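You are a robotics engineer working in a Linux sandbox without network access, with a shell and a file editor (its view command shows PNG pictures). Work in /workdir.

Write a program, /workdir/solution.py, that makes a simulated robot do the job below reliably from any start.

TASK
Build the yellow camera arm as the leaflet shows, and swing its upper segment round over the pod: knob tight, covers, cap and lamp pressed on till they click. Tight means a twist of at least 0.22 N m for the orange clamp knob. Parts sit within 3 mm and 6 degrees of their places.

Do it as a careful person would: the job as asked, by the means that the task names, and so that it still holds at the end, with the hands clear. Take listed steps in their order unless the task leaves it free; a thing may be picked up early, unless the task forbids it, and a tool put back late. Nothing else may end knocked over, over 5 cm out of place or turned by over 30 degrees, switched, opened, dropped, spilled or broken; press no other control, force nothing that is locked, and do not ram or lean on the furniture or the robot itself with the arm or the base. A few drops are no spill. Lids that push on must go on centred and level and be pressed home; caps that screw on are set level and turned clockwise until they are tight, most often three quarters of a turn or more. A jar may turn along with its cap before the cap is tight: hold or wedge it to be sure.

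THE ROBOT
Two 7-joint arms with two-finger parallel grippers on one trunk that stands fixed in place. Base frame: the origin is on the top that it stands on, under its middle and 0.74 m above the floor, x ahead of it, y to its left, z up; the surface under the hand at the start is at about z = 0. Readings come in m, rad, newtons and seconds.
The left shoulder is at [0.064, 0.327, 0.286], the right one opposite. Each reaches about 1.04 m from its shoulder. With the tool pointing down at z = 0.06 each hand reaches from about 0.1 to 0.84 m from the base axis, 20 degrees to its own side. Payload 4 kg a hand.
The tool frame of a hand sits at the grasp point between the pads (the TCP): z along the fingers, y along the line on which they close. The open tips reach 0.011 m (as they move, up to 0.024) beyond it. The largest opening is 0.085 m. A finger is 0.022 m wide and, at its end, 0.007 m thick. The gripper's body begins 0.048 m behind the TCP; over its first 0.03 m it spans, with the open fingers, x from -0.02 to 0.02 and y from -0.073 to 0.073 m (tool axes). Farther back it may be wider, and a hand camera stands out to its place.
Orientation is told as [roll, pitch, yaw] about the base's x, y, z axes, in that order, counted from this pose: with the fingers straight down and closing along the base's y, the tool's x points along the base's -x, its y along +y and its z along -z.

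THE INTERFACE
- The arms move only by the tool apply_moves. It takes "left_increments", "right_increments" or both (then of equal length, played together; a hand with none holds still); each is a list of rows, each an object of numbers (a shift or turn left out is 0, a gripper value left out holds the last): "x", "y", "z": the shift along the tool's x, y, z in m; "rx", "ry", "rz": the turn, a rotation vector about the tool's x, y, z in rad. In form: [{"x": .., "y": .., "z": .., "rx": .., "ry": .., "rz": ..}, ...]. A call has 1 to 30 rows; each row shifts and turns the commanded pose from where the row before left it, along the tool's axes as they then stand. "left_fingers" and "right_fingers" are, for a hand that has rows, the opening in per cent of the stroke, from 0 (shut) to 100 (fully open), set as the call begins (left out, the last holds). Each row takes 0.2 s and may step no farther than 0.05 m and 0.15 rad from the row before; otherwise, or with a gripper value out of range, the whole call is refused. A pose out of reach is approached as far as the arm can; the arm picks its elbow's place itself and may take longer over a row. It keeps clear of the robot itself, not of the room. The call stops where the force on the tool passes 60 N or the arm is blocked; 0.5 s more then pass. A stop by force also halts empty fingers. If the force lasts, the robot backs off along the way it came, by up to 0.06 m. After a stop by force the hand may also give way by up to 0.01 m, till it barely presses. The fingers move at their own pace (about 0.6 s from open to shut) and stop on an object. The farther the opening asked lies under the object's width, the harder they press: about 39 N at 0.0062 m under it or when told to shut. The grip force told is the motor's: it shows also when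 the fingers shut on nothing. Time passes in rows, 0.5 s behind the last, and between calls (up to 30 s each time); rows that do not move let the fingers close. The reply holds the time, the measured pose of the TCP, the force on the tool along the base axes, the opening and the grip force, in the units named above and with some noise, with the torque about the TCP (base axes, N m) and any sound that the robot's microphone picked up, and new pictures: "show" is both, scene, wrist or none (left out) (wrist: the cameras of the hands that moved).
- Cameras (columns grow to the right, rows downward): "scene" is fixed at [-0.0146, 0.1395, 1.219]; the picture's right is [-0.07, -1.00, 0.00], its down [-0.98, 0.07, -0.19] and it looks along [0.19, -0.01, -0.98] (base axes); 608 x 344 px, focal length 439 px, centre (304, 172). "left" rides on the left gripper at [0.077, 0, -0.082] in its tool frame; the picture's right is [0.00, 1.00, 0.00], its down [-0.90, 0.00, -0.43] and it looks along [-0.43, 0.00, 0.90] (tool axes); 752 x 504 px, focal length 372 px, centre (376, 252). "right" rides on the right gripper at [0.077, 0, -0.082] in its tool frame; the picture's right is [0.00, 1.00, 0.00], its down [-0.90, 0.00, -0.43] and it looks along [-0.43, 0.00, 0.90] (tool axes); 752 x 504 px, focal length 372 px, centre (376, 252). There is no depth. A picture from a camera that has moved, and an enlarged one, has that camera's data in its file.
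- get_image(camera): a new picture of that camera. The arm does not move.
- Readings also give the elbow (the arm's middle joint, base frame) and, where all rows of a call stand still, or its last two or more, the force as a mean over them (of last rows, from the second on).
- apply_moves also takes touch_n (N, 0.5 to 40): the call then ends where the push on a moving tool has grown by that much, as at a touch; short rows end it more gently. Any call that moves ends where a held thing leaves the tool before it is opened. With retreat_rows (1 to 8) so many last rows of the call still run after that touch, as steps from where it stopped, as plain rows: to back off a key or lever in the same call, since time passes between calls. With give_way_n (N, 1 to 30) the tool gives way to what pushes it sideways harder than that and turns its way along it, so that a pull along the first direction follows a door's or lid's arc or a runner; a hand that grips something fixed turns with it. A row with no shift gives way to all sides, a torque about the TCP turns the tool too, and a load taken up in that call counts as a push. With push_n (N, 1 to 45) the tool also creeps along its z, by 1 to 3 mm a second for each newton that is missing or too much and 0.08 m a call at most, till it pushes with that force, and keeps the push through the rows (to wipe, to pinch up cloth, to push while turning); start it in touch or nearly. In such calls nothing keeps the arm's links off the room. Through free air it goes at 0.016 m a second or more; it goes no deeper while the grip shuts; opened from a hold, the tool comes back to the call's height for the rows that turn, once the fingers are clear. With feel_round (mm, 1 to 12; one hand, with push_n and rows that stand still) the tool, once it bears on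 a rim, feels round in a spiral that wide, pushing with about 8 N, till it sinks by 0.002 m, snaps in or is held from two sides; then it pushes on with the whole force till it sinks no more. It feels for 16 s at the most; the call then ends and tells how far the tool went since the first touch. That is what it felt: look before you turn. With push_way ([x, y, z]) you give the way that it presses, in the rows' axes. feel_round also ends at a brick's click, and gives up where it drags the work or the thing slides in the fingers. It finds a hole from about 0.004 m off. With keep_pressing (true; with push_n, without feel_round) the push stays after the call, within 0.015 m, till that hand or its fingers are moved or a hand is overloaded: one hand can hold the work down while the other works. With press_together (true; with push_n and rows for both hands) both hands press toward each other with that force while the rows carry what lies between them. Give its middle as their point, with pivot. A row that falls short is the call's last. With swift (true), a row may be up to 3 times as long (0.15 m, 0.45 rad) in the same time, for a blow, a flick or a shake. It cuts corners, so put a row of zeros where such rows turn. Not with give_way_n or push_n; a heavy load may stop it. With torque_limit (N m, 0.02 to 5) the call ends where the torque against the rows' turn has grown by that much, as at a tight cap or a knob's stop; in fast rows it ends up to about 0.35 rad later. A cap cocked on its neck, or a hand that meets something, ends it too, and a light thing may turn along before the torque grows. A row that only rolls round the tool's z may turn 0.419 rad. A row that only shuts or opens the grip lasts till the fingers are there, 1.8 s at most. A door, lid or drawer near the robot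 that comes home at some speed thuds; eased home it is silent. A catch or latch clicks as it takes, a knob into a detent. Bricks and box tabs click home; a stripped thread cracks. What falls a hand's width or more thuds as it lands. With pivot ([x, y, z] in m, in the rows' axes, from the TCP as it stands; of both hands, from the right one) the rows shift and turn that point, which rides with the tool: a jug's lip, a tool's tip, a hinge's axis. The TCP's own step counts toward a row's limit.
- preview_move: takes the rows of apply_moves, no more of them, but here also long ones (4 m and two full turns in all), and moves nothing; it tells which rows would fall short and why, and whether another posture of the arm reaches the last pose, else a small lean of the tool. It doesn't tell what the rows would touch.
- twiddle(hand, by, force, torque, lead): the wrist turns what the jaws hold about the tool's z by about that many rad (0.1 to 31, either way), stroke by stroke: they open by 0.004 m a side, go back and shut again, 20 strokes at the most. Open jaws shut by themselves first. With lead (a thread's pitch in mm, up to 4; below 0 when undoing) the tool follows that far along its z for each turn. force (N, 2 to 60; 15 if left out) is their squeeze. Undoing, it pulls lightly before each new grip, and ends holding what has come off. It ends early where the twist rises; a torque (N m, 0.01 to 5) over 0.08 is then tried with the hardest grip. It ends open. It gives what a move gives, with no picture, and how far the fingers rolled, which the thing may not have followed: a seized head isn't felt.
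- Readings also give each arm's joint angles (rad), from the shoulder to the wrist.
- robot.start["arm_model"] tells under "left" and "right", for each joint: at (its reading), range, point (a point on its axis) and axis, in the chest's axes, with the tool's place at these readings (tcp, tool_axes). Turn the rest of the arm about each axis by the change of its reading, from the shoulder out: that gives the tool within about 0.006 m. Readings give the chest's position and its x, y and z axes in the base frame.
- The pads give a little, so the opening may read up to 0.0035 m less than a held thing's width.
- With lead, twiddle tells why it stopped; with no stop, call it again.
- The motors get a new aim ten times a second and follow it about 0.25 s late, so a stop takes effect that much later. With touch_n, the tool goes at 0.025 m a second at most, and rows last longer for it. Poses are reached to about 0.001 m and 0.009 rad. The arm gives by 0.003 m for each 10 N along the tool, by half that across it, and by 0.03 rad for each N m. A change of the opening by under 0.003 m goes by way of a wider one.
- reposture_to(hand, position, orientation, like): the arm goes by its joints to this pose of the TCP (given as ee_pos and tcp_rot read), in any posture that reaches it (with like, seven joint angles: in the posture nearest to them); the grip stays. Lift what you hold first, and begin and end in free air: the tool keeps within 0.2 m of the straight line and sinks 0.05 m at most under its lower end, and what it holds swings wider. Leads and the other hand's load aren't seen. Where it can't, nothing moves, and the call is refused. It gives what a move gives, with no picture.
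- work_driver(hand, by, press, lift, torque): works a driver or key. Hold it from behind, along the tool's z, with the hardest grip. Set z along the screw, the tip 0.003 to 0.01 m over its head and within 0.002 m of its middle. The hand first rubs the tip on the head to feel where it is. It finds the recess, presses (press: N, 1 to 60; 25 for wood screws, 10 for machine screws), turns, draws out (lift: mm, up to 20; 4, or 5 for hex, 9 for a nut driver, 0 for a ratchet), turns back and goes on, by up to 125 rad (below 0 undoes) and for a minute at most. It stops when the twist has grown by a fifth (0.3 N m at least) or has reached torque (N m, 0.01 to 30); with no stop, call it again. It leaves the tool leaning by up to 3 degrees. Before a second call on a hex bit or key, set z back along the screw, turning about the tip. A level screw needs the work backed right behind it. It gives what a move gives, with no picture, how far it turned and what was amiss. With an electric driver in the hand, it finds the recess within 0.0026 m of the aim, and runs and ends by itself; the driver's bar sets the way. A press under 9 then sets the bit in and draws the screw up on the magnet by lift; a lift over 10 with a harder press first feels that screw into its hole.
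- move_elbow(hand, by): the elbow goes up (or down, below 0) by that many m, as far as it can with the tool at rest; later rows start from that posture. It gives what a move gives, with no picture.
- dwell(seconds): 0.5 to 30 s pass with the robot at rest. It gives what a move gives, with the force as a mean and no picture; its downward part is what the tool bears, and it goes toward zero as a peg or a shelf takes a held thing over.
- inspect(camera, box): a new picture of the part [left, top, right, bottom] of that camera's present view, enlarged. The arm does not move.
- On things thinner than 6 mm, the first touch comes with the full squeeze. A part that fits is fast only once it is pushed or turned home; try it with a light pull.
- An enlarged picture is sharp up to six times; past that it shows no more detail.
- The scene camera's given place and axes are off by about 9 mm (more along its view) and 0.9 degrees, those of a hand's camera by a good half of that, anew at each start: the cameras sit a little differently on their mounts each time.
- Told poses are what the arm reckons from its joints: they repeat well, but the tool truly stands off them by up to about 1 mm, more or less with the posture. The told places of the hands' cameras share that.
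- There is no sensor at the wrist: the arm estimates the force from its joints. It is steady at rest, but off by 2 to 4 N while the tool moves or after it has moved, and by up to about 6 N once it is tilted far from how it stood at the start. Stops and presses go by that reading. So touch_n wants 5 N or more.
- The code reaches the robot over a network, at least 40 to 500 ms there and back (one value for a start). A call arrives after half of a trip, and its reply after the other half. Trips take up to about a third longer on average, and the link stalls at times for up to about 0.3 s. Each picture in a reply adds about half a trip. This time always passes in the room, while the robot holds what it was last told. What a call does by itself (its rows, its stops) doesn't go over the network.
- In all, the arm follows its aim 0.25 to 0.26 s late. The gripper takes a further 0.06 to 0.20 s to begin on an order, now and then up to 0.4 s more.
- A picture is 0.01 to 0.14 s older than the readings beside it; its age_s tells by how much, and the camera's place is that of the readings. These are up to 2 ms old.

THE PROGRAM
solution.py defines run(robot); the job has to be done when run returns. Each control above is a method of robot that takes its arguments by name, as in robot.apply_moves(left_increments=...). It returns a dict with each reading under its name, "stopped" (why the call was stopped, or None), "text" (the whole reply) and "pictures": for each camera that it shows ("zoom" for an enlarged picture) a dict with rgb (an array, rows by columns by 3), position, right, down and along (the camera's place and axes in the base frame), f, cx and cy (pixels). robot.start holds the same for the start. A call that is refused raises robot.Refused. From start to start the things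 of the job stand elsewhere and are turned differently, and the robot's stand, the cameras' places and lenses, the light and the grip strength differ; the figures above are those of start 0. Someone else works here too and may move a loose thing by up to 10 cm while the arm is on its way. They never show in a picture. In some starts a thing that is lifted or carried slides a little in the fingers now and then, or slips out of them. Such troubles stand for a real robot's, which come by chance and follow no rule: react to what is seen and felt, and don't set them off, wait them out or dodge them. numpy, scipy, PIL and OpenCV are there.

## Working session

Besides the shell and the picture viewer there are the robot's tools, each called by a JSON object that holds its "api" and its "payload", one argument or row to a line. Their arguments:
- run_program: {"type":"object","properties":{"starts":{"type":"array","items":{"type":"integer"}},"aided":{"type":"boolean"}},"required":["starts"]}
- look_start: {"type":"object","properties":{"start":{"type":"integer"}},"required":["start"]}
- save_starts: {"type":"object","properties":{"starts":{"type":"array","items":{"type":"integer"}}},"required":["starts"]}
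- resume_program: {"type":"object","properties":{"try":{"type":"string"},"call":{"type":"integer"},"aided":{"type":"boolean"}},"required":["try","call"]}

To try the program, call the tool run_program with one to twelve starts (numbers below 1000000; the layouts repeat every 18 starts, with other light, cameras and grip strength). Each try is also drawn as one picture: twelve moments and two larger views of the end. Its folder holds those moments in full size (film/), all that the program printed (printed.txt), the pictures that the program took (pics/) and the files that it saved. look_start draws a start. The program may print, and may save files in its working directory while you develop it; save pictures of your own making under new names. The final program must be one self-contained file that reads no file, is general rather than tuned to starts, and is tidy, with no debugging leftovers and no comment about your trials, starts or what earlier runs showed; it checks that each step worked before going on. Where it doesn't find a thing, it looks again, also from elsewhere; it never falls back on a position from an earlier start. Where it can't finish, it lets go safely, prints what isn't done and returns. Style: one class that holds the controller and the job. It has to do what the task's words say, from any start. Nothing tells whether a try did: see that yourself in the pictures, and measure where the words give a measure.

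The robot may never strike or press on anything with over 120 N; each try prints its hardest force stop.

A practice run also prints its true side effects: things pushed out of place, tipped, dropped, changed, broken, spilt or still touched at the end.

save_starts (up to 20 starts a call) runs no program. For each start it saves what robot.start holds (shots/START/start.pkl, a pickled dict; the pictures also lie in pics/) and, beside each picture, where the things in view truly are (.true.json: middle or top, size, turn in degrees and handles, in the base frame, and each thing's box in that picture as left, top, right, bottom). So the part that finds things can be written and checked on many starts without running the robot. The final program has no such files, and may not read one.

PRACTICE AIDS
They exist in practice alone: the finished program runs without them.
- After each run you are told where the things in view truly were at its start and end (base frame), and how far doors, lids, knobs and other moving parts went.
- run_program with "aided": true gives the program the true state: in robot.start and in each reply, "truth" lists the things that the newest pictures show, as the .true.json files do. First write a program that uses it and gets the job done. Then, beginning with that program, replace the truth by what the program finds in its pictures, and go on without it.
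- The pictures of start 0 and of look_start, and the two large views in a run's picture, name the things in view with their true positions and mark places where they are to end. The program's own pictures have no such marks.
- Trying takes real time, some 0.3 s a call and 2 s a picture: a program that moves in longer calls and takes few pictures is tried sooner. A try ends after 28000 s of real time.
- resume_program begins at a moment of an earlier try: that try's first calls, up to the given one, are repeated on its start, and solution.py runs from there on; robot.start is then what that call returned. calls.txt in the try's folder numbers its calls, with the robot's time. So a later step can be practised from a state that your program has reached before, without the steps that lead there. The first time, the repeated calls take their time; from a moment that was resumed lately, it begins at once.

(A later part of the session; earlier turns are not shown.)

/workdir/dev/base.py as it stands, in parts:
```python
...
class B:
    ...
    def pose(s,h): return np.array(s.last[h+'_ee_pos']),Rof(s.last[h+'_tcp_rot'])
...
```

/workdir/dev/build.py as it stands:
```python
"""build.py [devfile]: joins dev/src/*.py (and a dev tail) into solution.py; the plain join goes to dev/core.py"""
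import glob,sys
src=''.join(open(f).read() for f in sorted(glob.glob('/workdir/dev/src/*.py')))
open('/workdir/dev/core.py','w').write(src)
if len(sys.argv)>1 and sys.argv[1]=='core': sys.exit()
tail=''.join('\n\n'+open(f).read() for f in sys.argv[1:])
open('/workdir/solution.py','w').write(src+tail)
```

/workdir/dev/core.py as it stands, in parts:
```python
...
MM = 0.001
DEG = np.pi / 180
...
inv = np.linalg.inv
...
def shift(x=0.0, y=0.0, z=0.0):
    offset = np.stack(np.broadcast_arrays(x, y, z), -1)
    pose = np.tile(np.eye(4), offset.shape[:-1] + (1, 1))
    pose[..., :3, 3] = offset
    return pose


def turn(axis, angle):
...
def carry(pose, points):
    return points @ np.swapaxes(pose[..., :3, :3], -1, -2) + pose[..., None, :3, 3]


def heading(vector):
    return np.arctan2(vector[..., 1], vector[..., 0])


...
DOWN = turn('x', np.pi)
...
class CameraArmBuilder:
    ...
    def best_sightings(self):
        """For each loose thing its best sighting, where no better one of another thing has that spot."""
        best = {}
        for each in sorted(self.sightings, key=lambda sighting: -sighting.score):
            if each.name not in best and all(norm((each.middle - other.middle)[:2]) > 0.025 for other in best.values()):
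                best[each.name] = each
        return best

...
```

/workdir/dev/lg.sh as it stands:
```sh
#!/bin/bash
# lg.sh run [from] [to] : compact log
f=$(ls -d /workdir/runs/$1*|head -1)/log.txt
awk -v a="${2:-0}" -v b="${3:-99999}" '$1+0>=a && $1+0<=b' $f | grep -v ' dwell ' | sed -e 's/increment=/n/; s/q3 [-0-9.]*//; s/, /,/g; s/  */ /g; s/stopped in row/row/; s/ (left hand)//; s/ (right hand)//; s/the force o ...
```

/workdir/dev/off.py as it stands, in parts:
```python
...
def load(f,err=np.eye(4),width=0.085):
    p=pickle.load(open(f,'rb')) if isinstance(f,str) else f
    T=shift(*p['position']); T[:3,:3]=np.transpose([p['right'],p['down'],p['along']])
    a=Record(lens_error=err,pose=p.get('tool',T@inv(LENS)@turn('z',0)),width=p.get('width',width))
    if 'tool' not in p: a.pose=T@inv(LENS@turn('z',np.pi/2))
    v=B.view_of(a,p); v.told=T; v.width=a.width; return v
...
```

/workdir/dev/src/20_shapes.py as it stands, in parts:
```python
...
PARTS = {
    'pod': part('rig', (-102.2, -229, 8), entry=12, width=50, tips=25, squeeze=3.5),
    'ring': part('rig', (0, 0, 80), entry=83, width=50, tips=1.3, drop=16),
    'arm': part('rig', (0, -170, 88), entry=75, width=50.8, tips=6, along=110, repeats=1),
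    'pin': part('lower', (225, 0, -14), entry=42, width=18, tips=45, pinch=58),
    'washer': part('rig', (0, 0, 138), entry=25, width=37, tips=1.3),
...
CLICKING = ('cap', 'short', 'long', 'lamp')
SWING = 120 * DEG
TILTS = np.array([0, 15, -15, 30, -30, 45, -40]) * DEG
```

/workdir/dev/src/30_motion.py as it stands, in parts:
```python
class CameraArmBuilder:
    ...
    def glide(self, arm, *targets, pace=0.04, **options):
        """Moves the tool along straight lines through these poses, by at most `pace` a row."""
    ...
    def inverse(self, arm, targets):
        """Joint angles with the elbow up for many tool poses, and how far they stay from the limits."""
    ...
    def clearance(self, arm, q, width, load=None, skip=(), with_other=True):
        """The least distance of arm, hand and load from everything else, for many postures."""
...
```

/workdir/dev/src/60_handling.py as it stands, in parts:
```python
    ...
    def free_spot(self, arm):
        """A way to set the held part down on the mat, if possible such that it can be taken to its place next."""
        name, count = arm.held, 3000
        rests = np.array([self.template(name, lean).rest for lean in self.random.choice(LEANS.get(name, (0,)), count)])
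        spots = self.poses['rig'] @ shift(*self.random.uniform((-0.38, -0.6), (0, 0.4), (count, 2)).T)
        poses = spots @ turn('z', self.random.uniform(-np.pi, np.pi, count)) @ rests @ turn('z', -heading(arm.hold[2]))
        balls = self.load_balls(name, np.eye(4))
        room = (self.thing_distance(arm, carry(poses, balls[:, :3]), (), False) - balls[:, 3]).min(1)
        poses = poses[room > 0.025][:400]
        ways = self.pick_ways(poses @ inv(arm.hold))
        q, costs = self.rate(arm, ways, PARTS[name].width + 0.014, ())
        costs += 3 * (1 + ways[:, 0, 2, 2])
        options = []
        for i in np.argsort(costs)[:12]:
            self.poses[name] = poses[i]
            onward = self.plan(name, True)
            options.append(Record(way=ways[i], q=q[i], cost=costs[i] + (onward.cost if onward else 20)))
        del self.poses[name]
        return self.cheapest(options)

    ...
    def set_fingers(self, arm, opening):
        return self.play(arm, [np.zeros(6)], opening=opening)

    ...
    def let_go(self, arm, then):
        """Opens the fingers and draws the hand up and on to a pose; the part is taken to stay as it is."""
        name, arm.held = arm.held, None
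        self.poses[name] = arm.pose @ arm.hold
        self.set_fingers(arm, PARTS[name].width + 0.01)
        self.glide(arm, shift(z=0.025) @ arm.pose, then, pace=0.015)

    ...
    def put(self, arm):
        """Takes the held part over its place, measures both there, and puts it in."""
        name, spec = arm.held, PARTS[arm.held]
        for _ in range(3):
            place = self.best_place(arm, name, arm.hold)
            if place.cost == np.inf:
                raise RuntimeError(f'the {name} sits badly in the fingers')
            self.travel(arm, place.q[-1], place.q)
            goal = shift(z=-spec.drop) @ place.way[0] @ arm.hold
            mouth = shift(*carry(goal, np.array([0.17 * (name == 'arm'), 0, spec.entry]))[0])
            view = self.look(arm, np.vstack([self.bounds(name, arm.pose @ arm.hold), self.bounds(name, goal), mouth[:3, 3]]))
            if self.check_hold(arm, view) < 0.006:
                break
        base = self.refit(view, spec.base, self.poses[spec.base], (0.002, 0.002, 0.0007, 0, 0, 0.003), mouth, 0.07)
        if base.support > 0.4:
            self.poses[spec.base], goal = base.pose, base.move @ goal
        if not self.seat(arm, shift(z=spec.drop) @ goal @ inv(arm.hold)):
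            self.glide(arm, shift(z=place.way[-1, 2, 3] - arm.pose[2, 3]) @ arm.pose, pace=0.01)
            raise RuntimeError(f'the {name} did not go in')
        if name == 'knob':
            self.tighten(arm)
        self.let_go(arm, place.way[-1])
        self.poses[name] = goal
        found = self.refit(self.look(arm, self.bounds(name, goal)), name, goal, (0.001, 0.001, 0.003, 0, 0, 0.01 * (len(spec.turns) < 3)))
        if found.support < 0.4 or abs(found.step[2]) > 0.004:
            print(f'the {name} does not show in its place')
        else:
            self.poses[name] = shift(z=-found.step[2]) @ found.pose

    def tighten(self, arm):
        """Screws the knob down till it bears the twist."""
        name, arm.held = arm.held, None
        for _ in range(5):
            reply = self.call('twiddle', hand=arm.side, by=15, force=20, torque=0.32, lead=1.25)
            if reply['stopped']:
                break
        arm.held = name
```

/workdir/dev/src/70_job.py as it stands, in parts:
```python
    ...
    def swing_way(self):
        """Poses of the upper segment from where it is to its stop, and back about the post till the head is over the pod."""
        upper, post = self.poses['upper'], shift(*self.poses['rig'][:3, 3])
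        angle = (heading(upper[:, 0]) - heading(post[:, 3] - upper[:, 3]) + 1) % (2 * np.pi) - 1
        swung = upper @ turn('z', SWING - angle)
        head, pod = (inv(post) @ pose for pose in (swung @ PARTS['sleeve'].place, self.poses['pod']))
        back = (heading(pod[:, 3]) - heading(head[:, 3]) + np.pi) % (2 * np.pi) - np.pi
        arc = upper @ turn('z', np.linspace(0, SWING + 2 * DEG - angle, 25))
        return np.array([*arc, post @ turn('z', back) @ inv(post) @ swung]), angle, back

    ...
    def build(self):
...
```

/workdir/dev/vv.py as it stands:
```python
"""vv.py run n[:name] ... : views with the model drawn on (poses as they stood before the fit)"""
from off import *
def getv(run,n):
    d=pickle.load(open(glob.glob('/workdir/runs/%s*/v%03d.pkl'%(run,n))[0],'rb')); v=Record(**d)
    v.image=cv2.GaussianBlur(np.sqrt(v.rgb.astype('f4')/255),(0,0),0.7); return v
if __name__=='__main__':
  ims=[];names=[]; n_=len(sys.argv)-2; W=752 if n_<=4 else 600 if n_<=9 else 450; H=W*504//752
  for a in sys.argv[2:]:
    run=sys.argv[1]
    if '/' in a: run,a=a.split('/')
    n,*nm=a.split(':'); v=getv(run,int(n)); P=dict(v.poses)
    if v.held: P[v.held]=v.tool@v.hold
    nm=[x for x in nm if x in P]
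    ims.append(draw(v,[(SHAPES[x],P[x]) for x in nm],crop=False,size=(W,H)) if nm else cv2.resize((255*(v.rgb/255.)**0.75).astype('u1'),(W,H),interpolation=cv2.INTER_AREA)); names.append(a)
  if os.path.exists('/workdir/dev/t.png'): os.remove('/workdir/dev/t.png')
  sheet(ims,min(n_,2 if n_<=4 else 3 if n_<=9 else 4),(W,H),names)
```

```bash
cd /workdir/dev
python3 - <<'E'
p='src/60_handling.py'; s=open(p).read()
a=s.index("    def tighten")
s=s[:a]+'''    def tighten(self, arm, tool):
        """Screws the knob down in strokes, where the hand has room to turn, till it bears the twist."""
        name, arm.held = arm.held, None
        self.set_fingers(arm, 0.056)
        rolls = np.arange(-60, 61) / 10
        q, slack = self.inverse(arm, tool @ turn('z', rolls))
        tight = np.nonzero((slack < 0.1) | (self.clearance(arm, q, arm.width) < 0.003))[0]
        first, last = rolls[max([0, *tight[tight < 60] + 1])], rolls[min([120, *tight[tight > 60] - 1])]
        stroke = np.clip(last - first - 0.6, 0.5, 2.4)
        first, roll, turned = (first + last - stroke) / 2, 0.0, 0.0
        while turned < 65:
            lifted = shift(z=max(0.001, PARTS[name].proud - turned * PITCH / (2 * np.pi))) @ tool
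            self.glide(arm, *lifted @ turn('z', np.linspace(roll, first, 3)[1:]))
            reply = self.call('twiddle', hand=arm.side, by=float(stroke), force=20, torque=0.32, lead=PITCH / MM)
            roll, turned = first + stroke, turned + reply['fingers rolled']
            if reply['stopped']:
                break
        self.log('TIGHT', first, stroke, turned, reply['stopped'])
'''
s=s.replace('''        if name == 'knob':
            self.tighten(arm)
        self.let_go(arm, place.way[-1])
''','''        if name == 'knob':
            level = shift(*goal[:2, 3], (goal @ inv(arm.hold))[2, 3]) @ turn('z', heading(arm.pose[:, 0])) @ DOWN
            self.tighten(arm, level)
            self.glide(arm, shift(z=0.06) @ arm.pose, pace=0.015)
        else:
            self.let_go(arm, place.way[-1])
''')
s=s.replace("""        poses = poses[room > 0.025][:400]
""","""        poses = poses[(room > 0.025) & (carry(inv(self.poses['rig']) @ poses, balls[:, :3])[..., 0].min(1) > -0.42)][:400]
""")
open(p,'w').write(s)
p='src/20_shapes.py'; s=open(p).read()
s=s.replace("SWING = 120 * DEG\n","SWING = 120 * DEG\nPITCH = 1.25 * MM\n")
open(p,'w').write(s)
p='src/70_job.py'; s=open(p).read()
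s=s.replace("SWING + 2 * DEG - angle","SWING - angle").replace("to its stop, and back","to its detent, and back")
open(p,'w').write(s)
E
cat > common.py <<'E'
import pickle, time, os, traceback, builtins
NAMES={'bronze thrust ring':'ring','yellow jointed arm':'arm','red locating pin':'pin','test pod':'pod','thick washer':'washer','nylon sleeve':'sleeve','round camera':'camera','orange clamp knob':'knob','long cable cover':'long','short cable cover':'short','grey elbow cap':'cap','green signal lamp':'lamp','parts holder':'holder','camera arm upper segment':'upper'}
class Spy:
    """keeps the newest truth"""
    def __init__(s,r): s.r=r; s.truth={}; s.n=0
    def __getattr__(s,k):
        f=getattr(s.r,k)
        if not callable(f) or k=='Refused': return f
        def g(**a):
            x=f(**a); s.n+=1
            if k in('inspect','get_image'): s.truth={NAMES[t['name']]:t for t in x.get('truth') or [] if t['name'] in NAMES}
            return x
        return g
def print(*a,**k):
    builtins.print(*a,**k)
    with open('log.txt','a') as f: builtins.print('%6.1f'%getattr(Dev,'now',0),'PRINT',*a,file=f)
def r1(x,n=1): return np.round(np.asarray(x,float),n).tolist()
class Dev(CameraArmBuilder):
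    """Logs calls, keeps pictures."""
    def log(self,*a):
        with open('log.txt','a') as f: builtins.print('%6.1f'%getattr(Dev,'now',0),*a,file=f)
    def note(self,r):
        Dev.now=r['time']; self.last=r; return super().note(r)
    def call(self,control,**k):
        try: return super().call(control,**k)
        except self.robot.Refused as e:
            self.log('REFUSED',control,str(e)[:300]); self.last=None; raise
        finally:
            r=self.last
            if r is not None and control!='dwell':
                side=k.get('hand') or ('left' if 'left_increments' in k else 'right')
                arm=self.arms[side=='right']
                known=('time','left_','right_','chest','left joints','right joints')
                extra=[l for l in r['text'].split('\n') if l and not l.startswith(known)]
                opts={a:(len(b) if a.endswith('increments') else r1(b,2) if not isinstance(b,(str,bool)) else b) for a,b in k.items() if a not in('like','position','orientation','hand','push_way')}
                self.log(' #%d'%self.robot.n,control[:5],side[0],' '.join('%s=%s'%(a.replace(side+'_','')[:9],b) for a,b in opts.items()),'p',r1(arm.pose[:3,3]*1000),'w%.1f'%(arm.width*1000),'g%.0f'%r[side+'_gripper_force'],'F',r[side+'_ft_force'],'STOP' if r['stopped'] else '',' | '.join(e[:260] for e in extra if not e.startswith(('pic','Pic','scene','truth'))))
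    def look(self,arm,points=None):
        v=super().look(arm,points); self.nv=getattr(self,'nv',0)+1
        d=dict(vars(v)); d.pop('image'); d.update(poses=dict(self.poses),held=arm.held,hold=arm.hold,side=arm.side,width=arm.width,lens=arm.lens,truth=self.robot.truth)
        d['rgb']=cv2.imencode('.jpg',v.rgb,[cv2.IMWRITE_JPEG_QUALITY,97,cv2.IMWRITE_JPEG_SAMPLING_FACTOR,cv2.IMWRITE_JPEG_SAMPLING_FACTOR_444])[1]
        pickle.dump(d,open('v%03d.pkl'%self.nv,'wb')); self.log('VIEW',self.nv,arm.side,'zoom %.1f'%(v.f/372)); return v
    def refit(self,view,name,pose,spread,frame=None,within=1.0):
        r=super().refit(view,name,pose,spread,frame,within)
        t=self.robot.truth.get(name); e=''
        if t and name not in('upper',):
            c=carry(r.pose,np.array([0.107*(name=='arm'),0,t['size'][2]/2]))[0]; e='err %s tilt %s'%(r1((c-t['centre'])*1000),t['tilt'])
        self.log('   fit',name,r1(r.step*np.repeat([1000,1/DEG],3)),'sup %.2f n %d'%(r.support,r.count),e); return r
    def mount(self,name):
        self.log('=====',name,'#%d'%self.robot.n); self.save(); super().mount(name)
    def swing(self):
        self.log('=====','swing','#%d'%self.robot.n); self.save(); super().swing()
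    def save(self):
        d={k:v for k,v in vars(self).items() if k not in('robot','last')}
        d['arms']=[Record(**{**vars(a),'first_view':Record(f=a.first_view.f,centre=a.first_view.centre,rgb=np.zeros((504,752,0)))}) for a in self.arms]
        pickle.dump(d,open('state%d.pkl'%self.robot.n,'wb'))
    def plan(self,name,direct):
        p=super().plan(name,direct)
        if not any(a.held for a in self.arms): self.log('PLAN',name,direct,p and (p.arm.side,r1(p.cost),r1(np.arccos(-p.way[0][2,2])/DEG)))
        return p
    def seat(self,arm,tool):
        ok=super().seat(arm,tool); self.log('SEAT',arm.held,ok,r1((arm.pose-tool)[:3,3]*1000),'tilt %.0f'%(np.arccos(-tool[2,2])/DEG)); return ok
    def notice(self,view):
        super().notice(view); self.log('SEEN',' '.join('%s%d'%(n[:4],100*e.score) for n,e in self.best_sightings().items()))
E
cat > t_j.py <<'E'
def run(robot):
    b=Dev(Spy(robot))
    try: b.build()
    except Exception as e:
        print('FAILED',repr(e)); b.log(traceback.format_exc())
    b.log('CPU %.0f'%time.process_time())
E
python3 - <<'E'
p='/workdir/dev/vv.py'; s=open(p).read()
s=s.replace("""d=pickle.load(open(glob.glob('/workdir/runs/%s*/v%03d.pkl'%(run,n))[0],'rb')); v=Record(**d)""","""d=pickle.load(open((glob.glob('/workdir/runs/%s/v%03d.pkl'%(run,n))+glob.glob('/workdir/runs/%s*/v%03d.pkl'%(run,n)))[0],'rb')); v=Record(**d)
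    if v.rgb.ndim<3: v.rgb=cv2.imdecode(v.rgb,1)""")
open(p,'w').write(s)
E
sed -i 's#ls -d /workdir/runs/$1\*|head -1#ls -d /workdir/runs/$1 /workdir/runs/$1* 2>/dev/null|head -1#' lg.sh
python3 build.py common.py t_j.py; python3 -c "import ast;ast.parse(open('/workdir/solution.py').read())"; df -h /workdir | tail -1
```

```text
/dev/vda        252G  2.6G   79G   4% /
```

{"api": "run_program", "payload": {
  "starts": [0,1,9,15],
  "aided": true
}}

```text
start 0: the program ran to its end; ended at 708 s after 320 calls; force stops 0; side effects: none; picture: runs/015_start0/film.png
truly, at the start (base frame, m): bronze thrust ring middle [0.153, 0.243, 0.004], turned 167.0 degrees; yellow jointed arm middle [0.322, -0.25, 0.025], turned -63.0 degrees; red locating pin middle [0.341, 0.431, 0.007], turned -141.0 degrees; test pod middle [0.412, -0.449, 0.022], turned -97.0 degrees; thick washer middle [0.437, 0.51, 0.004], turned -132.0 degrees; nylon sleeve middle [0.086, -0.172, 0.015], turned 97.0 degrees; round camera middle [0.166, 0.317, 0.044], turned 138.0 degrees; orange clamp knob middle [0.251, 0.262, 0.014], turned 94.0 degrees; long cable cover middle [0.267, 0.521, 0.007], turned -76.0 degrees; short cable cover middle [0.205, 0.036, 0.007], turned -1.0 degrees; grey elbow cap middle [0.253, 0.099, 0.008], turned -119.0 degrees; green signal lamp middle [0.191, -0.121, 0.013], turned 177.0 degrees; parts holder middle [0.455, 0.38, 0.013], turned -90.0 degrees; pen pot middle [0.675, 0.3, 0.049], turned -90.0 degrees; leaflet middle [0.624, -0.045, 0.133], turned -90.0 degrees; insulating tape middle [0.65, 0.43, 0.01], turned -90.0 degrees
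truly, at the end (base frame, m): yellow jointed arm middle [0.451, 0.108, 0.113], turned -89.0 degrees; red locating pin middle [0.449, 0.225, 0.106], turned 24.0 degrees; test pod middle [0.348, -0.059, 0.03], turned -36.0 degrees; thick washer middle [0.45, 0.17, 0.142], turned -176.0 degrees; nylon sleeve middle [0.351, -0.061, 0.141], turned 143.0 degrees; round camera middle [0.352, -0.062, 0.154], turned 124.0 degrees; orange clamp knob middle [0.45, 0.17, 0.159], turned 21.0 degrees; long cable cover middle [0.451, 0.084, 0.118], turned -90.0 degrees; short cable cover middle [0.401, -0.031, 0.149], turned -149.0 degrees; grey elbow cap middle [0.452, 0.0, 0.155], turned -163.0 degrees; green signal lamp middle [0.352, -0.062, 0.205], turned -168.0 degrees; camera arm upper segment middle [0.415, -0.023, 0.137], turned to 120.7 degrees (shut 0.0, open 120.0); leaflet middle [0.624, -0.045, 0.133], turned -90.0 degrees
truly, parts that move: camera arm upper segment turns from 0 (shut) to 120 (open) degrees: 0 at the start, 0 to 121.2 on the way, 120.7 at the end
no hand can get at the pin; trying again

start 1: the program ran to its end; ended at 354 s after 154 calls; force stops 0; side effects: ca arm is still touched; picture: runs/015_start1/film.png
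truly, at the start (base frame, m): bronze thrust ring middle [0.168, 0.237, 0.004], turned 122.0 degrees; yellow jointed arm middle [0.171, -0.126, 0.025], turned 67.0 degrees; red locating pin middle [0.585, 0.338, 0.007], turned -4.0 degrees; test pod middle [0.461, -0.202, 0.022], turned 131.0 degrees; thick washer middle [0.33, 0.484, 0.004], turned -96.0 degrees; nylon sleeve middle [0.475, -0.058, 0.015], turned -101.0 degrees; round camera middle [0.226, 0.467, 0.044], turned 69.0 degrees; orange clamp knob middle [0.319, 0.568, 0.014], turned 146.0 degrees; long cable cover middle [0.523, 0.646, 0.007], turned -105.0 degrees; short cable cover middle [0.305, -0.13, 0.007], turned -85.0 degrees; grey elbow cap middle [0.404, -0.117, 0.008], turned -117.0 degrees; camera arm upper segment middle [0.195, -0.068, 0.049], turned to 0.0 degrees (shut 0.0, open 120.0); leaflet middle [0.625, 0.042, 0.133], turned -90.0 degrees; parts holder middle [0.455, 0.48, 0.013], turned -90.0 degrees; pen pot middle [0.675, 0.4, 0.049], turned -90.0 degrees
truly, at the end (base frame, m): bronze thrust ring middle [0.45, 0.27, 0.084], turned 76.0 degrees; yellow jointed arm middle [0.449, 0.203, 0.221], turned -91.0 degrees; red locating pin middle [0.585, 0.338, 0.007], turned -4.0 degrees; test pod middle [0.348, 0.042, 0.03], turned 161.0 degrees; thick washer middle [0.33, 0.484, 0.004], turned -96.0 degrees; nylon sleeve middle [0.475, -0.058, 0.015], turned -101.0 degrees; round camera middle [0.226, 0.467, 0.044], turned 69.0 degrees; orange clamp knob middle [0.319, 0.568, 0.014], turned 146.0 degrees; long cable cover middle [0.523, 0.646, 0.007], turned -105.0 degrees; grey elbow cap middle [0.404, -0.117, 0.008], turned -117.0 degrees; green signal lamp middle [0.175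, 0.107, 0.013], turned 63.0 degrees; camera arm upper segment middle [0.447, 0.135, 0.224], turned to 0.0 degrees (shut 0.0, open 120.0); leaflet middle [0.647, 0.045, 0.133], turned -88.0 degrees; parts holder middle [0.455, 0.48, 0.013], turned -90.0 degrees; pen pot middle [0.675, 0.4, 0.049], turned -90.0 degrees; insulating tape middle [0.65, 0.53, 0.01], turned -90.0 degrees
truly, parts that move: camera arm upper segment turns from 0 (shut) to 120 (open) degrees: 0 at the start, 0 to 0.2 on the way, 0 at the end
the arm did not go in; trying again
the arm did not go in; trying again
the arm did not go in; trying again
the arm did not go in; trying again
the arm did not go in; trying again
the arm did not go in; trying again
FAILED RuntimeError('the arm could not be put in its place')

start 9: the program ran to its end; ended at 383 s after 170 calls; force stops 0; side effects: ca arm is still touched; picture: runs/015_start9/film.png
truly, at the start (base frame, m): bronze thrust ring middle [0.217, -0.227, 0.004], turned 139.0 degrees; yellow jointed arm middle [0.506, -0.532, 0.025], turned -52.0 degrees; test pod middle [0.695, -0.421, 0.022], turned -54.0 degrees; nylon sleeve middle [0.382, -0.366, 0.015], turned -163.0 degrees; round camera middle [0.116, -0.053, 0.044], turned -170.0 degrees; orange clamp knob middle [0.148, 0.06, 0.014], turned 141.0 degrees; long cable cover middle [0.03, -0.124, 0.007], turned -178.0 degrees; short cable cover middle [0.731, -0.348, 0.007], turned -175.0 degrees; grey elbow cap middle [0.371, -0.283, 0.008], turned 156.0 degrees; green signal lamp middle [0.431, -0.324, 0.013], turned 36.0 degrees; leaflet middle [0.614, -0.015, 0.133], turned -45.0 degrees; camera arm upper segment middle [0.544, -0.582, 0.049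], turned to 0.0 degrees (shut 0.0, open 120.0)
truly, at the end (base frame, m): bronze thrust ring middle [0.339, 0.014, 0.084], turned 176.0 degrees; yellow jointed arm middle [0.387, -0.029, 0.223], turned -42.0 degrees; test pod middle [0.429, -0.22, 0.03], turned -24.0 degrees; thick washer middle [0.014, 0.103, 0.004], turned 77.0 degrees; nylon sleeve middle [0.382, -0.366, 0.015], turned -163.0 degrees; round camera middle [0.116, -0.053, 0.044], turned -170.0 degrees; orange clamp knob middle [0.148, 0.06, 0.014], turned 141.0 degrees; long cable cover middle [0.03, -0.124, 0.007], turned -178.0 degrees; short cable cover middle [0.731, -0.348, 0.007], turned -175.0 degrees; grey elbow cap middle [0.371, -0.283, 0.008], turned 156.0 degrees; green signal lamp middle [0.431, -0.324, 0.013], turned 36.0 degrees; camera arm upper segment middle [0.434, -0.072, 0.244], turned to 0.0 degrees (shut 0.0, open 120.0); leaflet middle [0.627, 0.003, 0.133], turned -43.0 degrees; parts holder middle [0.194, 0.166, 0.013], turned -45.0 degrees; pen pot middle [0.407, 0.265, 0.049], turned -45.0 degrees
truly, parts that move: camera arm upper segment turns from 0 (shut) to 120 (open) degrees: 0 at the start, 0 to 0.6 on the way, 0 at the end
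the fingers missed the ring; trying again
the arm did not go in; trying again
the arm did not go in; trying again
the arm did not go in; trying again
the arm did not go in; trying again
the arm did not go in; trying again
the arm did not go in; trying again
FAILED RuntimeError('the arm could not be put in its place')

start 15: the program ran to its end; ended at 335 s after 164 calls; force stops 0; side effects: ca arm is still touched; picture: runs/015_start15/film.png
truly, at the start (base frame, m): bronze thrust ring middle [0.252, 0.353, 0.004], turned 7.0 degrees; yellow jointed arm middle [0.174, -0.123, 0.025], turned 101.0 degrees; red locating pin middle [0.191, 0.606, 0.007], turned 41.0 degrees; test pod middle [0.487, -0.344, 0.022], turned -16.0 degrees; thick washer middle [0.158, 0.264, 0.004], turned 90.0 degrees; nylon sleeve middle [0.375, -0.087, 0.015], turned 19.0 degrees; round camera middle [0.317, 0.33, 0.027], turned 1.0 degrees; orange clamp knob middle [0.253, 0.136, 0.014], turned 11.0 degrees; long cable cover middle [0.443, 0.545, 0.007], turned -83.0 degrees; short cable cover middle [0.337, -0.162, 0.007], turned 28.0 degrees; green signal lamp middle [0.426, -0.237, 0.013], turned 18.0 degrees; leaflet middle [0.617, 0.044, 0.133], turned -90.0 degrees; parts holder middle [0.352, 0.468, 0.013], turned -89.0 degrees
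truly, at the end (base frame, m): bronze thrust ring middle [0.45, 0.27, 0.084], turned -31.0 degrees; yellow jointed arm middle [0.454, 0.207, 0.222], turned -87.0 degrees; red locating pin middle [0.191, 0.606, 0.007], turned 41.0 degrees; test pod middle [0.348, 0.042, 0.03], turned 43.0 degrees; thick washer middle [0.158, 0.264, 0.004], turned 90.0 degrees; nylon sleeve middle [0.375, -0.087, 0.015], turned 19.0 degrees; round camera middle [0.317, 0.33, 0.027], turned 1.0 degrees; orange clamp knob middle [0.253, 0.136, 0.014], turned 11.0 degrees; long cable cover middle [0.443, 0.545, 0.007], turned -83.0 degrees; short cable cover middle [0.337, -0.162, 0.007], turned 28.0 degrees; grey elbow cap middle [0.119, 0.132, 0.008], turned 122.0 degrees; green signal lamp middle [0.426, -0.237, 0.013], turned 18.0 degrees; camera arm upper segment middle [0.457, 0.143, 0.244], turned to 0.0 degrees (shut 0.0, open 120.0); leaflet middle [0.617, 0.044, 0.133], turned -90.0 degrees; pen pot middle [0.675, 0.4, 0.049], turned -90.0 degrees; parts holder middle [0.352, 0.468, 0.013], turned -89.0 degrees
truly, parts that move: camera arm upper segment turns from 0 (shut) to 120 (open) degrees: 0 at the start, 0 to 0.2 on the way, 0 at the end
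the arm slipped out of the fingers; trying again
the arm did not go in; trying again
the arm did not go in; trying again
the arm did not go in; trying again
the arm did not go in; trying again
the arm did not go in; trying again
FAILED RuntimeError('the arm could not be put in its place')
```

```bash
cd /workdir; W=170 dev/lg.sh 015_start1 40 175 | cut -c1-170 | head -90
```

```text
 43.7 #16 apply r n1 fingers=75.29 p [403.9,-294.1,311.0] w64.1 g0 F [0.3,1.2,-0.5] 
 46.8 #17 apply r n8 p [461.2,-203.3,120.6] w64.1 g0 F [1.0,1.1,0.4] 
 48.0 VIEW 6 right zoom 2.6
 48.0 fit pod [0.8,-0.5,0.0,0.0,0.0,0.0] sup 0.86 n 327 err [1.1,0.1,0.5] tilt 0
 50.3 #20 apply r n2 p [461.8,-199.8,66.1] w64.1 g0 F [0.9,0.5,0.6] 
 51.8 #21 apply r n4 touch_n=8.0 p [462.9,-202.5,45.8] w64.1 g0 F [0.7,-0.6,-0.2] 
 53.1 #22 apply r n1 fingers=54.71 p [462.9,-202.4,46.1] w49.7 g6 F [0.8,-0.1,0.8] 
 54.6 #23 apply r n4 p [462.1,-202.6,106.1] w49.7 g6 F [-0.4,0.1,-1.9] 
 56.8 #24 apply r n7 p [362.5,23.8,100.9] w49.7 g5 F [-0.5,-0.3,-1.0] 
 58.0 VIEW 7 right zoom 1.4
 58.0 fit pod [-0.1,0.1,-0.5,-0.3,-0.1,-0.0] sup 0.78 n 535 err [0.2,0.1,0.8] tilt 0
 58.0 fit rig [0.6,3.6,0.5,0.0,0.0,-0.1] sup 0.87 n 410 
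 59.8 #27 apply r n3 p [348.2,41.7,72.1] w49.7 g6 F [1.7,-0.9,0.4] 
 61.9 #28 apply r n7 touch_n=10.0 p [348.9,41.6,53.7] w49.7 g6 F [1.0,-1.0,6.6] 
 61.9 SEAT pod True [0.6,0.4,-0.4] tilt 1
 63.5 #29 apply r n1 fingers=70.59 p [348.8,41.5,53.7] w60.1 g0 F [1.7,0.3,0.4] 
 65.2 #30 apply r n5 p [361.7,23.5,98.9] w60.1 g0 F [-0.5,0.8,-0.1] 
 66.4 VIEW 8 right zoom 2.3
 66.4 fit pod [0.3,0.5,-0.4,0.0,0.0,0.0] sup 0.83 n 298 err [-0.1,0.3,0.6] tilt 0
 66.4 ===== ring #32
 66.4 PLAN ring True ('right',1.0,15.0)
 68.0 #33 apply r n1 fingers=75.29 p [362.0,22.8,98.5] w64.1 g0 F [-0.3,0.5,0.3] 
 70.4 #34 apply l n8 p [-1.1,595.6,386.9] w85.3 g0 F [-1.4,-1.7,-0.2] 
 72.8 #35 apply r n7 p [177.8,218.8,95.8] w64.1 g0 F [0.4,0.2,-0.8] 
 74.0 VIEW 9 right zoom 2.7
 74.0 fit ring [0.2,-0.2,0.0,0.0,0.0,0.0] sup 0.80 n 374 err [-0.2,0.8,0.0] tilt 0
 75.5 #38 apply r n2 p [171.5,230.8,42.8] w64.1 g0 F [0.5,-0.2,0.4] 
 77.0 #39 apply r n4 touch_n=8.0 p [169.8,235.6,24.1] w64.1 g0 F [0.2,-1.0,-0.3] 
 78.4 #40 apply r n1 fingers=49.41 p [169.4,235.7,24.6] w50.4 g18 F [-0.1,-1.2,-0.9] 
 79.7 #41 apply r n3 p [169.2,235.5,84.5] w50.4 g18 F [0.2,1.1,-1.1] 
 82.4 #42 apply r n8 p [385.9,154.4,300.3] w50.4 g18 F [0.8,0.5,-1.0] 
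 84.0 #43 apply r n4 p [445.2,250.8,217.1] w50.4 g18 F [0.8,-0.4,-0.7] 
 85.2 VIEW 10 right zoom 1.7
 85.2 fit ring [0.3,-0.1,-1.1,0.0,0.8,0.0] sup 0.82 n 403 err [-0.1,0.9,1.1] tilt 0
 85.2 fit rig [-0.8,0.4,0.1,0.0,0.0,0.0] sup 0.80 n 98 
 86.9 #46 apply r n3 p [449.6,268.5,192.9] w50.4 g18 F [0.5,0.3,-1.5] 
 92.7 #47 apply r n25 touch_n=10.0 p [449.5,268.5,121.9] w50.4 g18 F [-1.7,-1.4,1.2] 
 92.7 SEAT ring True [0.1,0.2,1.7] tilt 15
 93.9 #48 apply r n1 fingers=70.59 p [450.1,268.9,120.3] w60.1 g0 F [0.4,0.5,0.6] 
 96.4 #49 apply r n8 p [444.8,249.4,219.0] w60.1 g0 F [0.0,1.0,-0.7] 
 97.6 VIEW 11 right zoom 3.1
 97.6 fit ring [0.1,-0.7,-0.5,0.0,0.0,0.0] sup 0.92 n 287 err [-0.5,0.2,0.1] tilt 0
 97.6 ===== arm #51
 97.6 PLAN arm True ('left',1.2,0.0)
 99.4 #52 apply l n1 fingers=76.24 p [-0.6,595.9,386.6] w65.2 g0 F [-1.6,-0.9,-0.8] 
 103.3 #53 apply r n16 p [318.6,-248.5,385.6] w60.1 g0 F [0.0,0.5,0.7] 
 107.8 #54 repos l p [416.7,408.8,304.8] w65.2 g0 F [-1.4,-0.4,0.6] 
 112.3 #55 repos l p [160.7,-92.1,200.4] w65.2 g0 F [1.2,0.0,-0.8] 
 113.7 #56 apply l n3 p [170.7,-127.2,102.6] w65.2 g0 F [-0.6,-0.3,0.7] 
 114.9 VIEW 12 left zoom 1.0
 114.9 fit arm [1.1,0.0,0.0,0.0,0.0,-0.1] sup 0.71 n 331 err [-0.3,0.1,0.0] tilt 0
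 116.5 #59 apply l n2 p [169.0,-128.7,46.3] w65.2 g0 F [-0.7,-2.2,0.1] 
 118.1 #60 apply l n4 touch_n=8.0 p [169.2,-129.1,27.5] w65.2 g0 F [0.4,-1.2,0.1] 
 119.4 #61 apply l n1 fingers=50.35 p [169.2,-129.1,28.0] w49.3 g17 F [-0.5,-0.2,0.4] 
 120.8 #62 apply l n3 p [169.0,-128.6,88.0] w49.3 g17 F [-0.4,-0.7,-4.3] 
 122.1 #63 apply r n3 p [331.9,-328.8,386.2] w60.1 g0 F [1.6,1.1,0.6] 
 130.4 #64 repos l p [449.4,191.4,226.5] w49.3 g18 F [0.5,-1.8,-4.3] 
 131.6 VIEW 13 left zoom 1.0
 131.6 fit arm [0.4,0.1,-1.4,-0.1,-0.3,-0.1] sup 0.56 n 425 err [0.4,-0.8,0.9] tilt 1
 131.6 fit rig [0.4,-1.6,0.0,0.0,0.0,-0.0] sup 0.93 n 19 
 133.4 #67 apply l n3 p [449.8,209.7,196.3] w49.0 g17 F [0.2,-0.6,-3.6] 
 138.4 #68 apply l n29 touch_n=10.0 p [450.3,209.1,143.6] w49.0 g18 F [-0.1,-1.9,-1.7] STOP row 21: touch
 155.7 #69 apply l n8 push_n=15.0 feel_roun=3.0 p [452.6,209.4,141.6] w49.0 g17 F [1.6,-11.0,3.2] the left tool went since the first touch: [0.0022,0.0,-0.0019]
 155.7 SEAT arm False [2.4,0.2,26.3] tilt 0
 158.2 #70 apply l n9 p [451.2,214.4,223.3] w49.3 g18 F [1.7,-0.8,-4.8] 
 158.2 PRINT the arm did not go in; trying again
 159.2 #71 apply l n1 p [450.5,189.0,224.6] w49.3 g17 F [-0.8,-0.6,-3.7] 
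 160.6 VIEW 14 left zoom 1.0
 160.6 fit arm [-0.2,0.5,-1.4,-0.0,1.9,0.2] sup 0.59 n 386 err [0.9,-0.6,2.5] tilt 3
 161.9 #74 apply l n1 p [449.7,190.1,224.1] w49.3 g18 F [-1.4,-2.3,-4.4] 
 163.1 VIEW 15 left zoom 1.0
 163.1 fit arm [0.0,-0.0,0.0,0.0,0.1,0.0] sup 0.58 n 381 err [1.0,-0.7,1.9] tilt 2
 163.1 fit rig [0.0,0.0,0.0,0.0,0.0,0.0] sup 0.00 n 0 
 164.9 #77 apply l n3 p [450.0,209.8,194.4] w49.3 g17 F [-1.8,-1.3,-5.1] 
 170.2 #78 apply l n28 touch_n=10.0 p [449.6,210.0,134.1] w49.3 g17 F [0.2,-1.6,-2.2] STOP row 23: touch
```

```bash
cd /workdir; for s in 9 15; do echo == $s; W=170 dev/lg.sh 015_start$s 30 200 | grep -E 'fit|SEAT|PRINT|=====|push_n|VIEW|PLAN|STOP' | head -48; done
```

```text
== 9
 39.5 VIEW 5 right zoom 1.0
 39.5 ===== pod #15
 39.5 PLAN pod True ('right',0.3,0.0)
 47.0 VIEW 6 right zoom 2.6
 47.0 fit pod [-0.8,-0.4,0.0,0.0,0.0,0.0] sup 0.79 n 323 err [0.8,0.6,0.5] tilt 0
 59.0 VIEW 7 right zoom 1.4
 59.0 fit pod [-0.2,0.0,-0.3,0.0,-0.3,0.0] sup 0.76 n 480 err [-0.0,0.2,0.1] tilt 0
 59.0 fit rig [0.1,-0.5,0.1,0.0,0.0,0.0] sup 0.84 n 345 
 62.8 SEAT pod True [0.0,0.4,-0.2] tilt 1
 67.3 VIEW 8 right zoom 2.3
 67.3 fit pod [-0.2,0.4,-0.6,0.0,0.0,0.0] sup 0.78 n 311 err [0.2,0.5,-0.0] tilt 0
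 67.3 ===== ring #33
 67.3 PLAN ring True ('left',0.3,0.0)
 77.7 VIEW 9 left zoom 2.7
 77.7 fit ring [-0.7,-0.9,0.0,0.0,0.0,0.0] sup 0.62 n 436 err [0.1,0.0,0.0] tilt 0
 84.3 PRINT the fingers missed the ring; trying again
 89.7 VIEW 10 left zoom 1.0
 89.7 PLAN ring True ('left',0.2,0.0)
 99.8 VIEW 11 left zoom 2.9
 99.8 fit ring [0.4,1.7,0.0,0.0,0.0,0.0] sup 0.65 n 436 err [-0.2,-0.0,0.0] tilt 0
 110.6 VIEW 12 left zoom 1.5
 110.6 fit ring [-0.1,-0.0,0.1,-0.0,-0.2,-0.0] sup 0.73 n 416 err [0.1,-0.4,-0.4] tilt 0
 110.6 fit rig [-0.8,-0.4,0.1,0.0,0.0,-0.0] sup 0.61 n 224 
 117.9 SEAT ring True [0.1,-0.0,0.5] tilt 0
 122.4 VIEW 13 left zoom 3.1
 122.4 fit ring [0.1,0.1,-0.3,0.0,0.0,0.0] sup 0.75 n 291 err [-0.1,-0.1,-0.1] tilt 0
 122.4 ===== arm #66
 122.4 PLAN arm True ('right',1.2,0.0)
 137.9 VIEW 14 right zoom 1.0
 137.9 fit arm [-0.0,1.1,0.0,0.0,0.0,-0.2] sup 0.71 n 314 err [0.5,-0.4,0.0] tilt 0
 151.6 VIEW 15 right zoom 1.0
 151.6 fit arm [0.4,0.2,-1.6,-0.1,-0.8,-0.2] sup 0.59 n 417 err [-0.0,0.3,1.5] tilt 0
 151.6 fit rig [0.0,0.0,0.0,0.0,0.0,0.0] sup 0.00 n 0 
 158.1 #82 apply r n28 touch_n=10.0 p [381.8,-27.6,140.5] w48.7 g25 F [0.8,-1.5,-1.9] STOP row 21: touch
 175.4 #83 apply r n8 push_n=15.0 feel_roun=3.0 p [381.5,-28.2,139.7] w48.7 g25 F [3.0,-2.1,-5.1] the right tool went since the first touch: [-0.0002,-0.0003,-0.0007]
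 175.4 SEAT arm False [0.0,0.7,26.3] tilt 1
 177.8 PRINT the arm did not go in; trying again
 179.9 VIEW 16 right zoom 1.0
 179.9 fit arm [-1.8,-0.3,1.1,-0.0,-1.1,0.0] sup 0.14 n 415 err [-2.5,2.7,2.3] tilt 18
 179.9 fit arm [-0.7,-0.3,-1.9,0.0,18.7,0.0] sup 0.36 n 304 err [-0.4,0.7,3.7] tilt 18
 179.9 fit arm [-0.4,0.0,2.0,0.0,-1.2,-0.1] sup 0.63 n 299 err [-0.4,0.6,1.8] tilt 18
 184.7 VIEW 17 right zoom 1.0
 184.7 fit arm [-0.1,0.0,-0.1,-0.0,-0.1,-0.0] sup 0.63 n 309 err [-0.6,-0.1,1.2] tilt 1
 184.7 fit rig [0.0,0.0,0.0,0.0,0.0,0.0] sup 0.00 n 0 
 191.8 #93 apply r n29 touch_n=10.0 p [378.5,-24.5,140.4] w48.7 g24 F [-2.0,-1.3,-2.3] STOP row 22: touch
== 15
 31.2 VIEW 4 right zoom 1.0
 37.6 VIEW 5 right zoom 1.0
 37.6 ===== pod #15
 37.6 PLAN pod True ('right',0.3,0.0)
 44.4 VIEW 6 right zoom 2.7
 44.4 fit pod [-0.3,-0.1,0.0,0.0,0.0,0.0] sup 0.81 n 328 err [0.2,-0.1,0.5] tilt 0
 53.3 VIEW 7 right zoom 1.4
 53.3 fit pod [-0.2,0.0,0.1,-0.2,0.1,0.0] sup 0.76 n 540 err [0.7,-0.6,0.5] tilt 0
 53.3 fit rig [1.8,0.5,-0.1,0.0,0.0,-0.1] sup 0.84 n 419 
 56.8 SEAT pod True [0.7,0.5,-0.1] tilt 0
 60.6 VIEW 8 right zoom 2.3
 60.6 fit pod [0.7,-0.0,-0.5,0.0,0.0,0.0] sup 0.79 n 306 err [0.1,-0.0,-0.1] tilt 0
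 60.6 ===== ring #32
 60.6 PLAN ring True ('right',1.0,15.0)
 65.1 VIEW 9 right zoom 2.7
 65.1 fit ring [-0.3,-1.4,0.0,0.0,0.0,0.0] sup 0.74 n 380 err [-0.5,-0.5,0.0] tilt 0
 74.4 VIEW 10 right zoom 1.6
 74.4 fit ring [-0.0,-0.1,-0.4,0.1,0.6,0.0] sup 0.79 n 392 err [-0.1,0.6,0.5] tilt 0
 74.4 fit rig [-0.3,0.2,0.1,0.0,0.0,-0.0] sup 0.76 n 109 
 81.5 SEAT ring True [-0.1,0.0,0.8] tilt 15
 85.8 VIEW 11 right zoom 3.1
 85.8 fit ring [-0.0,0.1,-0.9,0.0,0.0,0.0] sup 0.91 n 298 err [0.0,0.5,-0.9] tilt 0
 85.8 ===== arm #50
 85.8 PLAN arm True ('left',1.3,0.0)
 103.5 VIEW 12 left zoom 1.0
 103.5 fit arm [0.6,-0.1,0.0,0.0,0.0,0.1] sup 0.69 n 319 err [-0.2,0.7,0.0] tilt 0
 109.8 #61 apply l n3 p [173.6,-124.3,86.4] w43.2 g0 F [-1.1,0.7,-0.1] STOP row 3: the held thing left the tool; the commanded pose is now the measured one
 109.8 PRINT the arm slipped out of the fingers; trying again
 114.7 VIEW 13 left zoom 1.0
 114.7 PLAN arm True ('left',0.5,0.0)
 123.4 VIEW 14 left zoom 1.0
 123.4 fit arm [-0.8,1.0,0.0,0.0,0.0,-0.0] sup 0.75 n 326 err [0.1,0.7,0.0] tilt 0
 137.1 VIEW 15 left zoom 1.0
 137.1 fit arm [-0.3,-0.1,-0.6,0.0,3.2,0.1] sup 0.55 n 381 err [0.3,-0.2,1.8] tilt 4
 137.1 fit arm [-0.3,-0.0,-0.6,0.0,3.3,0.0] sup 0.53 n 382 err [0.4,-0.2,1.8] tilt 4
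 137.1 fit arm [0.0,-0.1,-0.1,0.1,-0.1,0.1] sup 0.56 n 383 err [0.3,-0.2,1.9] tilt 4
 139.5 VIEW 16 left zoom 1.0
 139.5 fit arm [-0.0,0.0,-0.1,0.0,-0.1,-0.0] sup 0.58 n 383 err [0.2,-0.8,2.2] tilt 1
 139.5 fit rig [0.0,0.0,0.0,0.0,0.0,0.0] sup 0.00 n 0 
 145.8 #83 apply l n29 touch_n=10.0 p [450.3,210.0,141.5] w49.0 g19 F [-0.6,-1.4,0.0] STOP row 22: touch
 163.0 #84 apply l n8 push_n=15.0 feel_roun=3.0 p [448.4,210.1,139.0] w49.0 g20 F [-4.6,-1.5,5.7] the left tool went since the first touch: [-0.0018,0.0003,-0.0023]
 163.0 SEAT arm False [-1.5,-0.5,23.8] tilt 3
 165.4 PRINT the arm did not go in; trying again
 167.3 VIEW 17 left zoom 1.0
 167.3 fit arm [-0.0,-0.4,-1.0,-0.2,2.0,0.1] sup 0.58 n 346 err [0.2,-1.0,2.4] tilt 3
 169.4 VIEW 18 left zoom 1.0
 169.4 fit arm [0.0,0.0,0.0,-0.1,0.0,0.0] sup 0.57 n 344 err [-0.7,-0.8,2.5] tilt 1
 169.4 fit rig [0.0,0.0,0.0,0.0,0.0,0.0] sup 0.00 n 0 
```

```bash
cd /workdir; W=150 dev/lg.sh 015_start1 190 300 | grep -vE 'VIEW|fit' | cut -c1-150 | head -40; W=170 dev/lg.sh 015_start9 77 86
```

```text
 190.3 #83 apply l n9 p [420.5,-102.1,220.5] w49.0 g18 F [-1.2,-1.7,-3.6] 
 192.0 #84 apply l n4 p [470.7,-163.3,85.3] w49.0 g17 F [-1.4,-0.9,-5.4] 
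 193.8 #85 apply l n3 p [467.9,-167.4,48.7] w49.3 g17 F [-3.1,-1.3,8.4] 
 195.1 #86 apply l n9 touch_n=6.0 p [468.7,-165.9,48.7] w49.3 g17 F [0.0,-1.5,-3.4] STOP row 3: touch
 196.2 #87 apply l n1 fingers=71.53 p [469.8,-164.8,49.4] w61.2 g1 F [-2.6,-0.6,-0.4] 
 197.5 #88 apply l n3 p [471.4,-164.9,85.4] w60.8 g0 F [-2.5,-0.6,-0.5] 
 199.4 #89 apply r n5 p [168.9,-295.2,454.1] w60.1 g0 F [1.1,-0.7,1.0] 
 202.0 #90 apply l n9 p [398.6,-133.6,310.5] w60.8 g0 F [-0.4,-1.9,-0.1] 
 203.3 #91 apply l n1 fingers=100.0 p [398.6,-133.9,310.3] w85.3 g0 F [0.0,-2.9,-0.9] 
 204.5 SEEN shor95 came94 long94 wash93 hold89 cap86 slee84 pin79 knob77 arm76 lamp61
 204.5 PLAN arm True ('left',0.4,0.0)
 208.4 #94 apply l n1 fingers=76.24 p [398.7,-133.9,310.2] w65.2 g0 F [0.2,-3.9,-1.4] 
 211.3 #95 apply l n11 p [457.7,-166.5,102.9] w65.2 g0 F [-1.6,-1.0,1.0] 
 214.0 #98 apply l n2 p [456.8,-166.3,46.4] w65.2 g0 F [0.5,-1.8,1.0] 
 215.6 #99 apply l n4 touch_n=8.0 p [456.6,-165.6,26.9] w65.2 g0 F [-0.5,-1.3,0.0] 
 217.4 #100 apply l n1 fingers=50.35 p [456.8,-165.7,27.1] w49.3 g17 F [-0.6,-0.2,1.0] 
 218.9 #101 apply l n3 p [456.4,-165.1,86.0] w49.3 g17 F [-1.0,-1.3,-4.6] 
 220.6 #102 apply l n4 p [409.1,-100.2,218.2] w49.3 g17 F [1.1,-0.5,-4.6] 
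 223.1 #103 apply l n8 p [449.3,189.3,226.1] w49.3 g17 F [-0.7,-0.6,-4.4] 
 226.2 #106 apply l n3 p [450.1,209.0,194.1] w49.3 g18 F [1.5,0.0,-5.5] 
 231.1 #107 apply l n28 touch_n=10.0 p [450.2,209.4,140.1] w49.0 g17 F [-1.9,-0.2,-3.7] STOP row 21: touch
 248.5 #108 apply l n8 push_n=15.0 feel_roun=3.0 p [448.8,209.1,138.8] w49.0 g17 F [-4.5,0.9,3.4] the left tool went since the first touch: [-0.0016,-
 248.5 SEAT arm False [-1.6,0.6,25.5] tilt 1
 251.0 #109 apply l n9 p [450.1,207.4,222.3] w49.0 g18 F [-2.4,-0.5,-5.2] 
 251.0 PRINT the arm did not go in; trying again
 251.9 #110 apply l n1 p [450.6,188.4,223.6] w49.0 g17 F [-0.2,-0.5,-5.5] 
 255.2 #113 apply l n3 p [450.3,193.4,227.8] w49.0 g17 F [-2.0,-1.0,-6.8] 
 258.4 #116 apply l n4 p [450.4,213.3,192.5] w49.0 g17 F [-2.6,-3.0,-3.6] 
 263.5 #117 apply l n28 touch_n=10.0 p [450.9,214.1,134.7] w49.0 g17 F [-2.2,-1.5,-2.4] STOP row 22: touch
 272.7 #118 apply l n8 push_n=15.0 feel_roun=3.0 p [452.5,214.5,133.0] w49.0 g17 F [0.7,0.2,-5.0] STOP the left tool went since the first touch: [0.00
 272.7 SEAT arm False [2.1,1.6,21.1] tilt 17
 275.4 #119 apply l n10 p [452.0,215.0,227.2] w49.0 g17 F [-1.1,-1.1,-6.4] 
 275.4 PRINT the arm did not go in; trying again
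 281.8 #122 apply l n15 p [324.3,714.3,132.2] w49.3 g16 F [-1.0,-1.6,-5.1] 
 283.1 #123 apply l n2 p [324.3,715.2,84.4] w49.3 g17 F [-1.7,-2.2,-3.2] 
 284.4 #124 apply l n3 p [323.0,715.7,37.5] w49.3 g17 F [-0.9,-0.6,-4.2] 
 286.5 #125 apply l n6 touch_n=6.0 p [323.7,714.8,25.4] w49.0 g18 F [-1.8,-0.7,-1.3] STOP row 6: touch
 288.0 #126 apply l n1 fingers=71.53 p [323.9,714.8,25.5] w60.8 g0 F [-1.1,-0.7,0.7] 
 289.8 #127 apply l n5 p [323.4,715.6,82.6] w60.8 g0 F [-2.9,-1.2,0.6] 
 292.4 #128 apply l n9 p [328.4,713.5,320.4] w60.8 g0 F [1.0,-0.7,-1.0] 
 77.7 VIEW 9 left zoom 2.7
 77.7 fit ring [-0.7,-0.9,0.0,0.0,0.0,0.0] sup 0.62 n 436 err [0.1,0.0,0.0] tilt 0
 79.0 #39 apply l n2 p [217.4,-227.2,42.1] w64.5 g0 F [-1.3,1.2,0.0] 
 80.5 #40 apply l n4 touch_n=8.0 p [217.2,-226.9,22.4] w64.5 g0 F [-0.2,0.9,0.0] 
 81.6 #41 apply l n1 fingers=49.41 p [217.2,-226.9,22.4] w42.4 g0 F [-0.1,1.6,0.2] 
 82.8 #42 apply l n1 fingers=75.29 p [217.2,-226.8,22.4] w64.5 g0 F [-0.6,0.9,-0.5] 
 84.3 #43 apply l n4 p [217.6,-225.9,97.3] w64.5 g0 F [-0.5,-0.6,-0.9] 
 84.3 PRINT the fingers missed the ring; trying again
```

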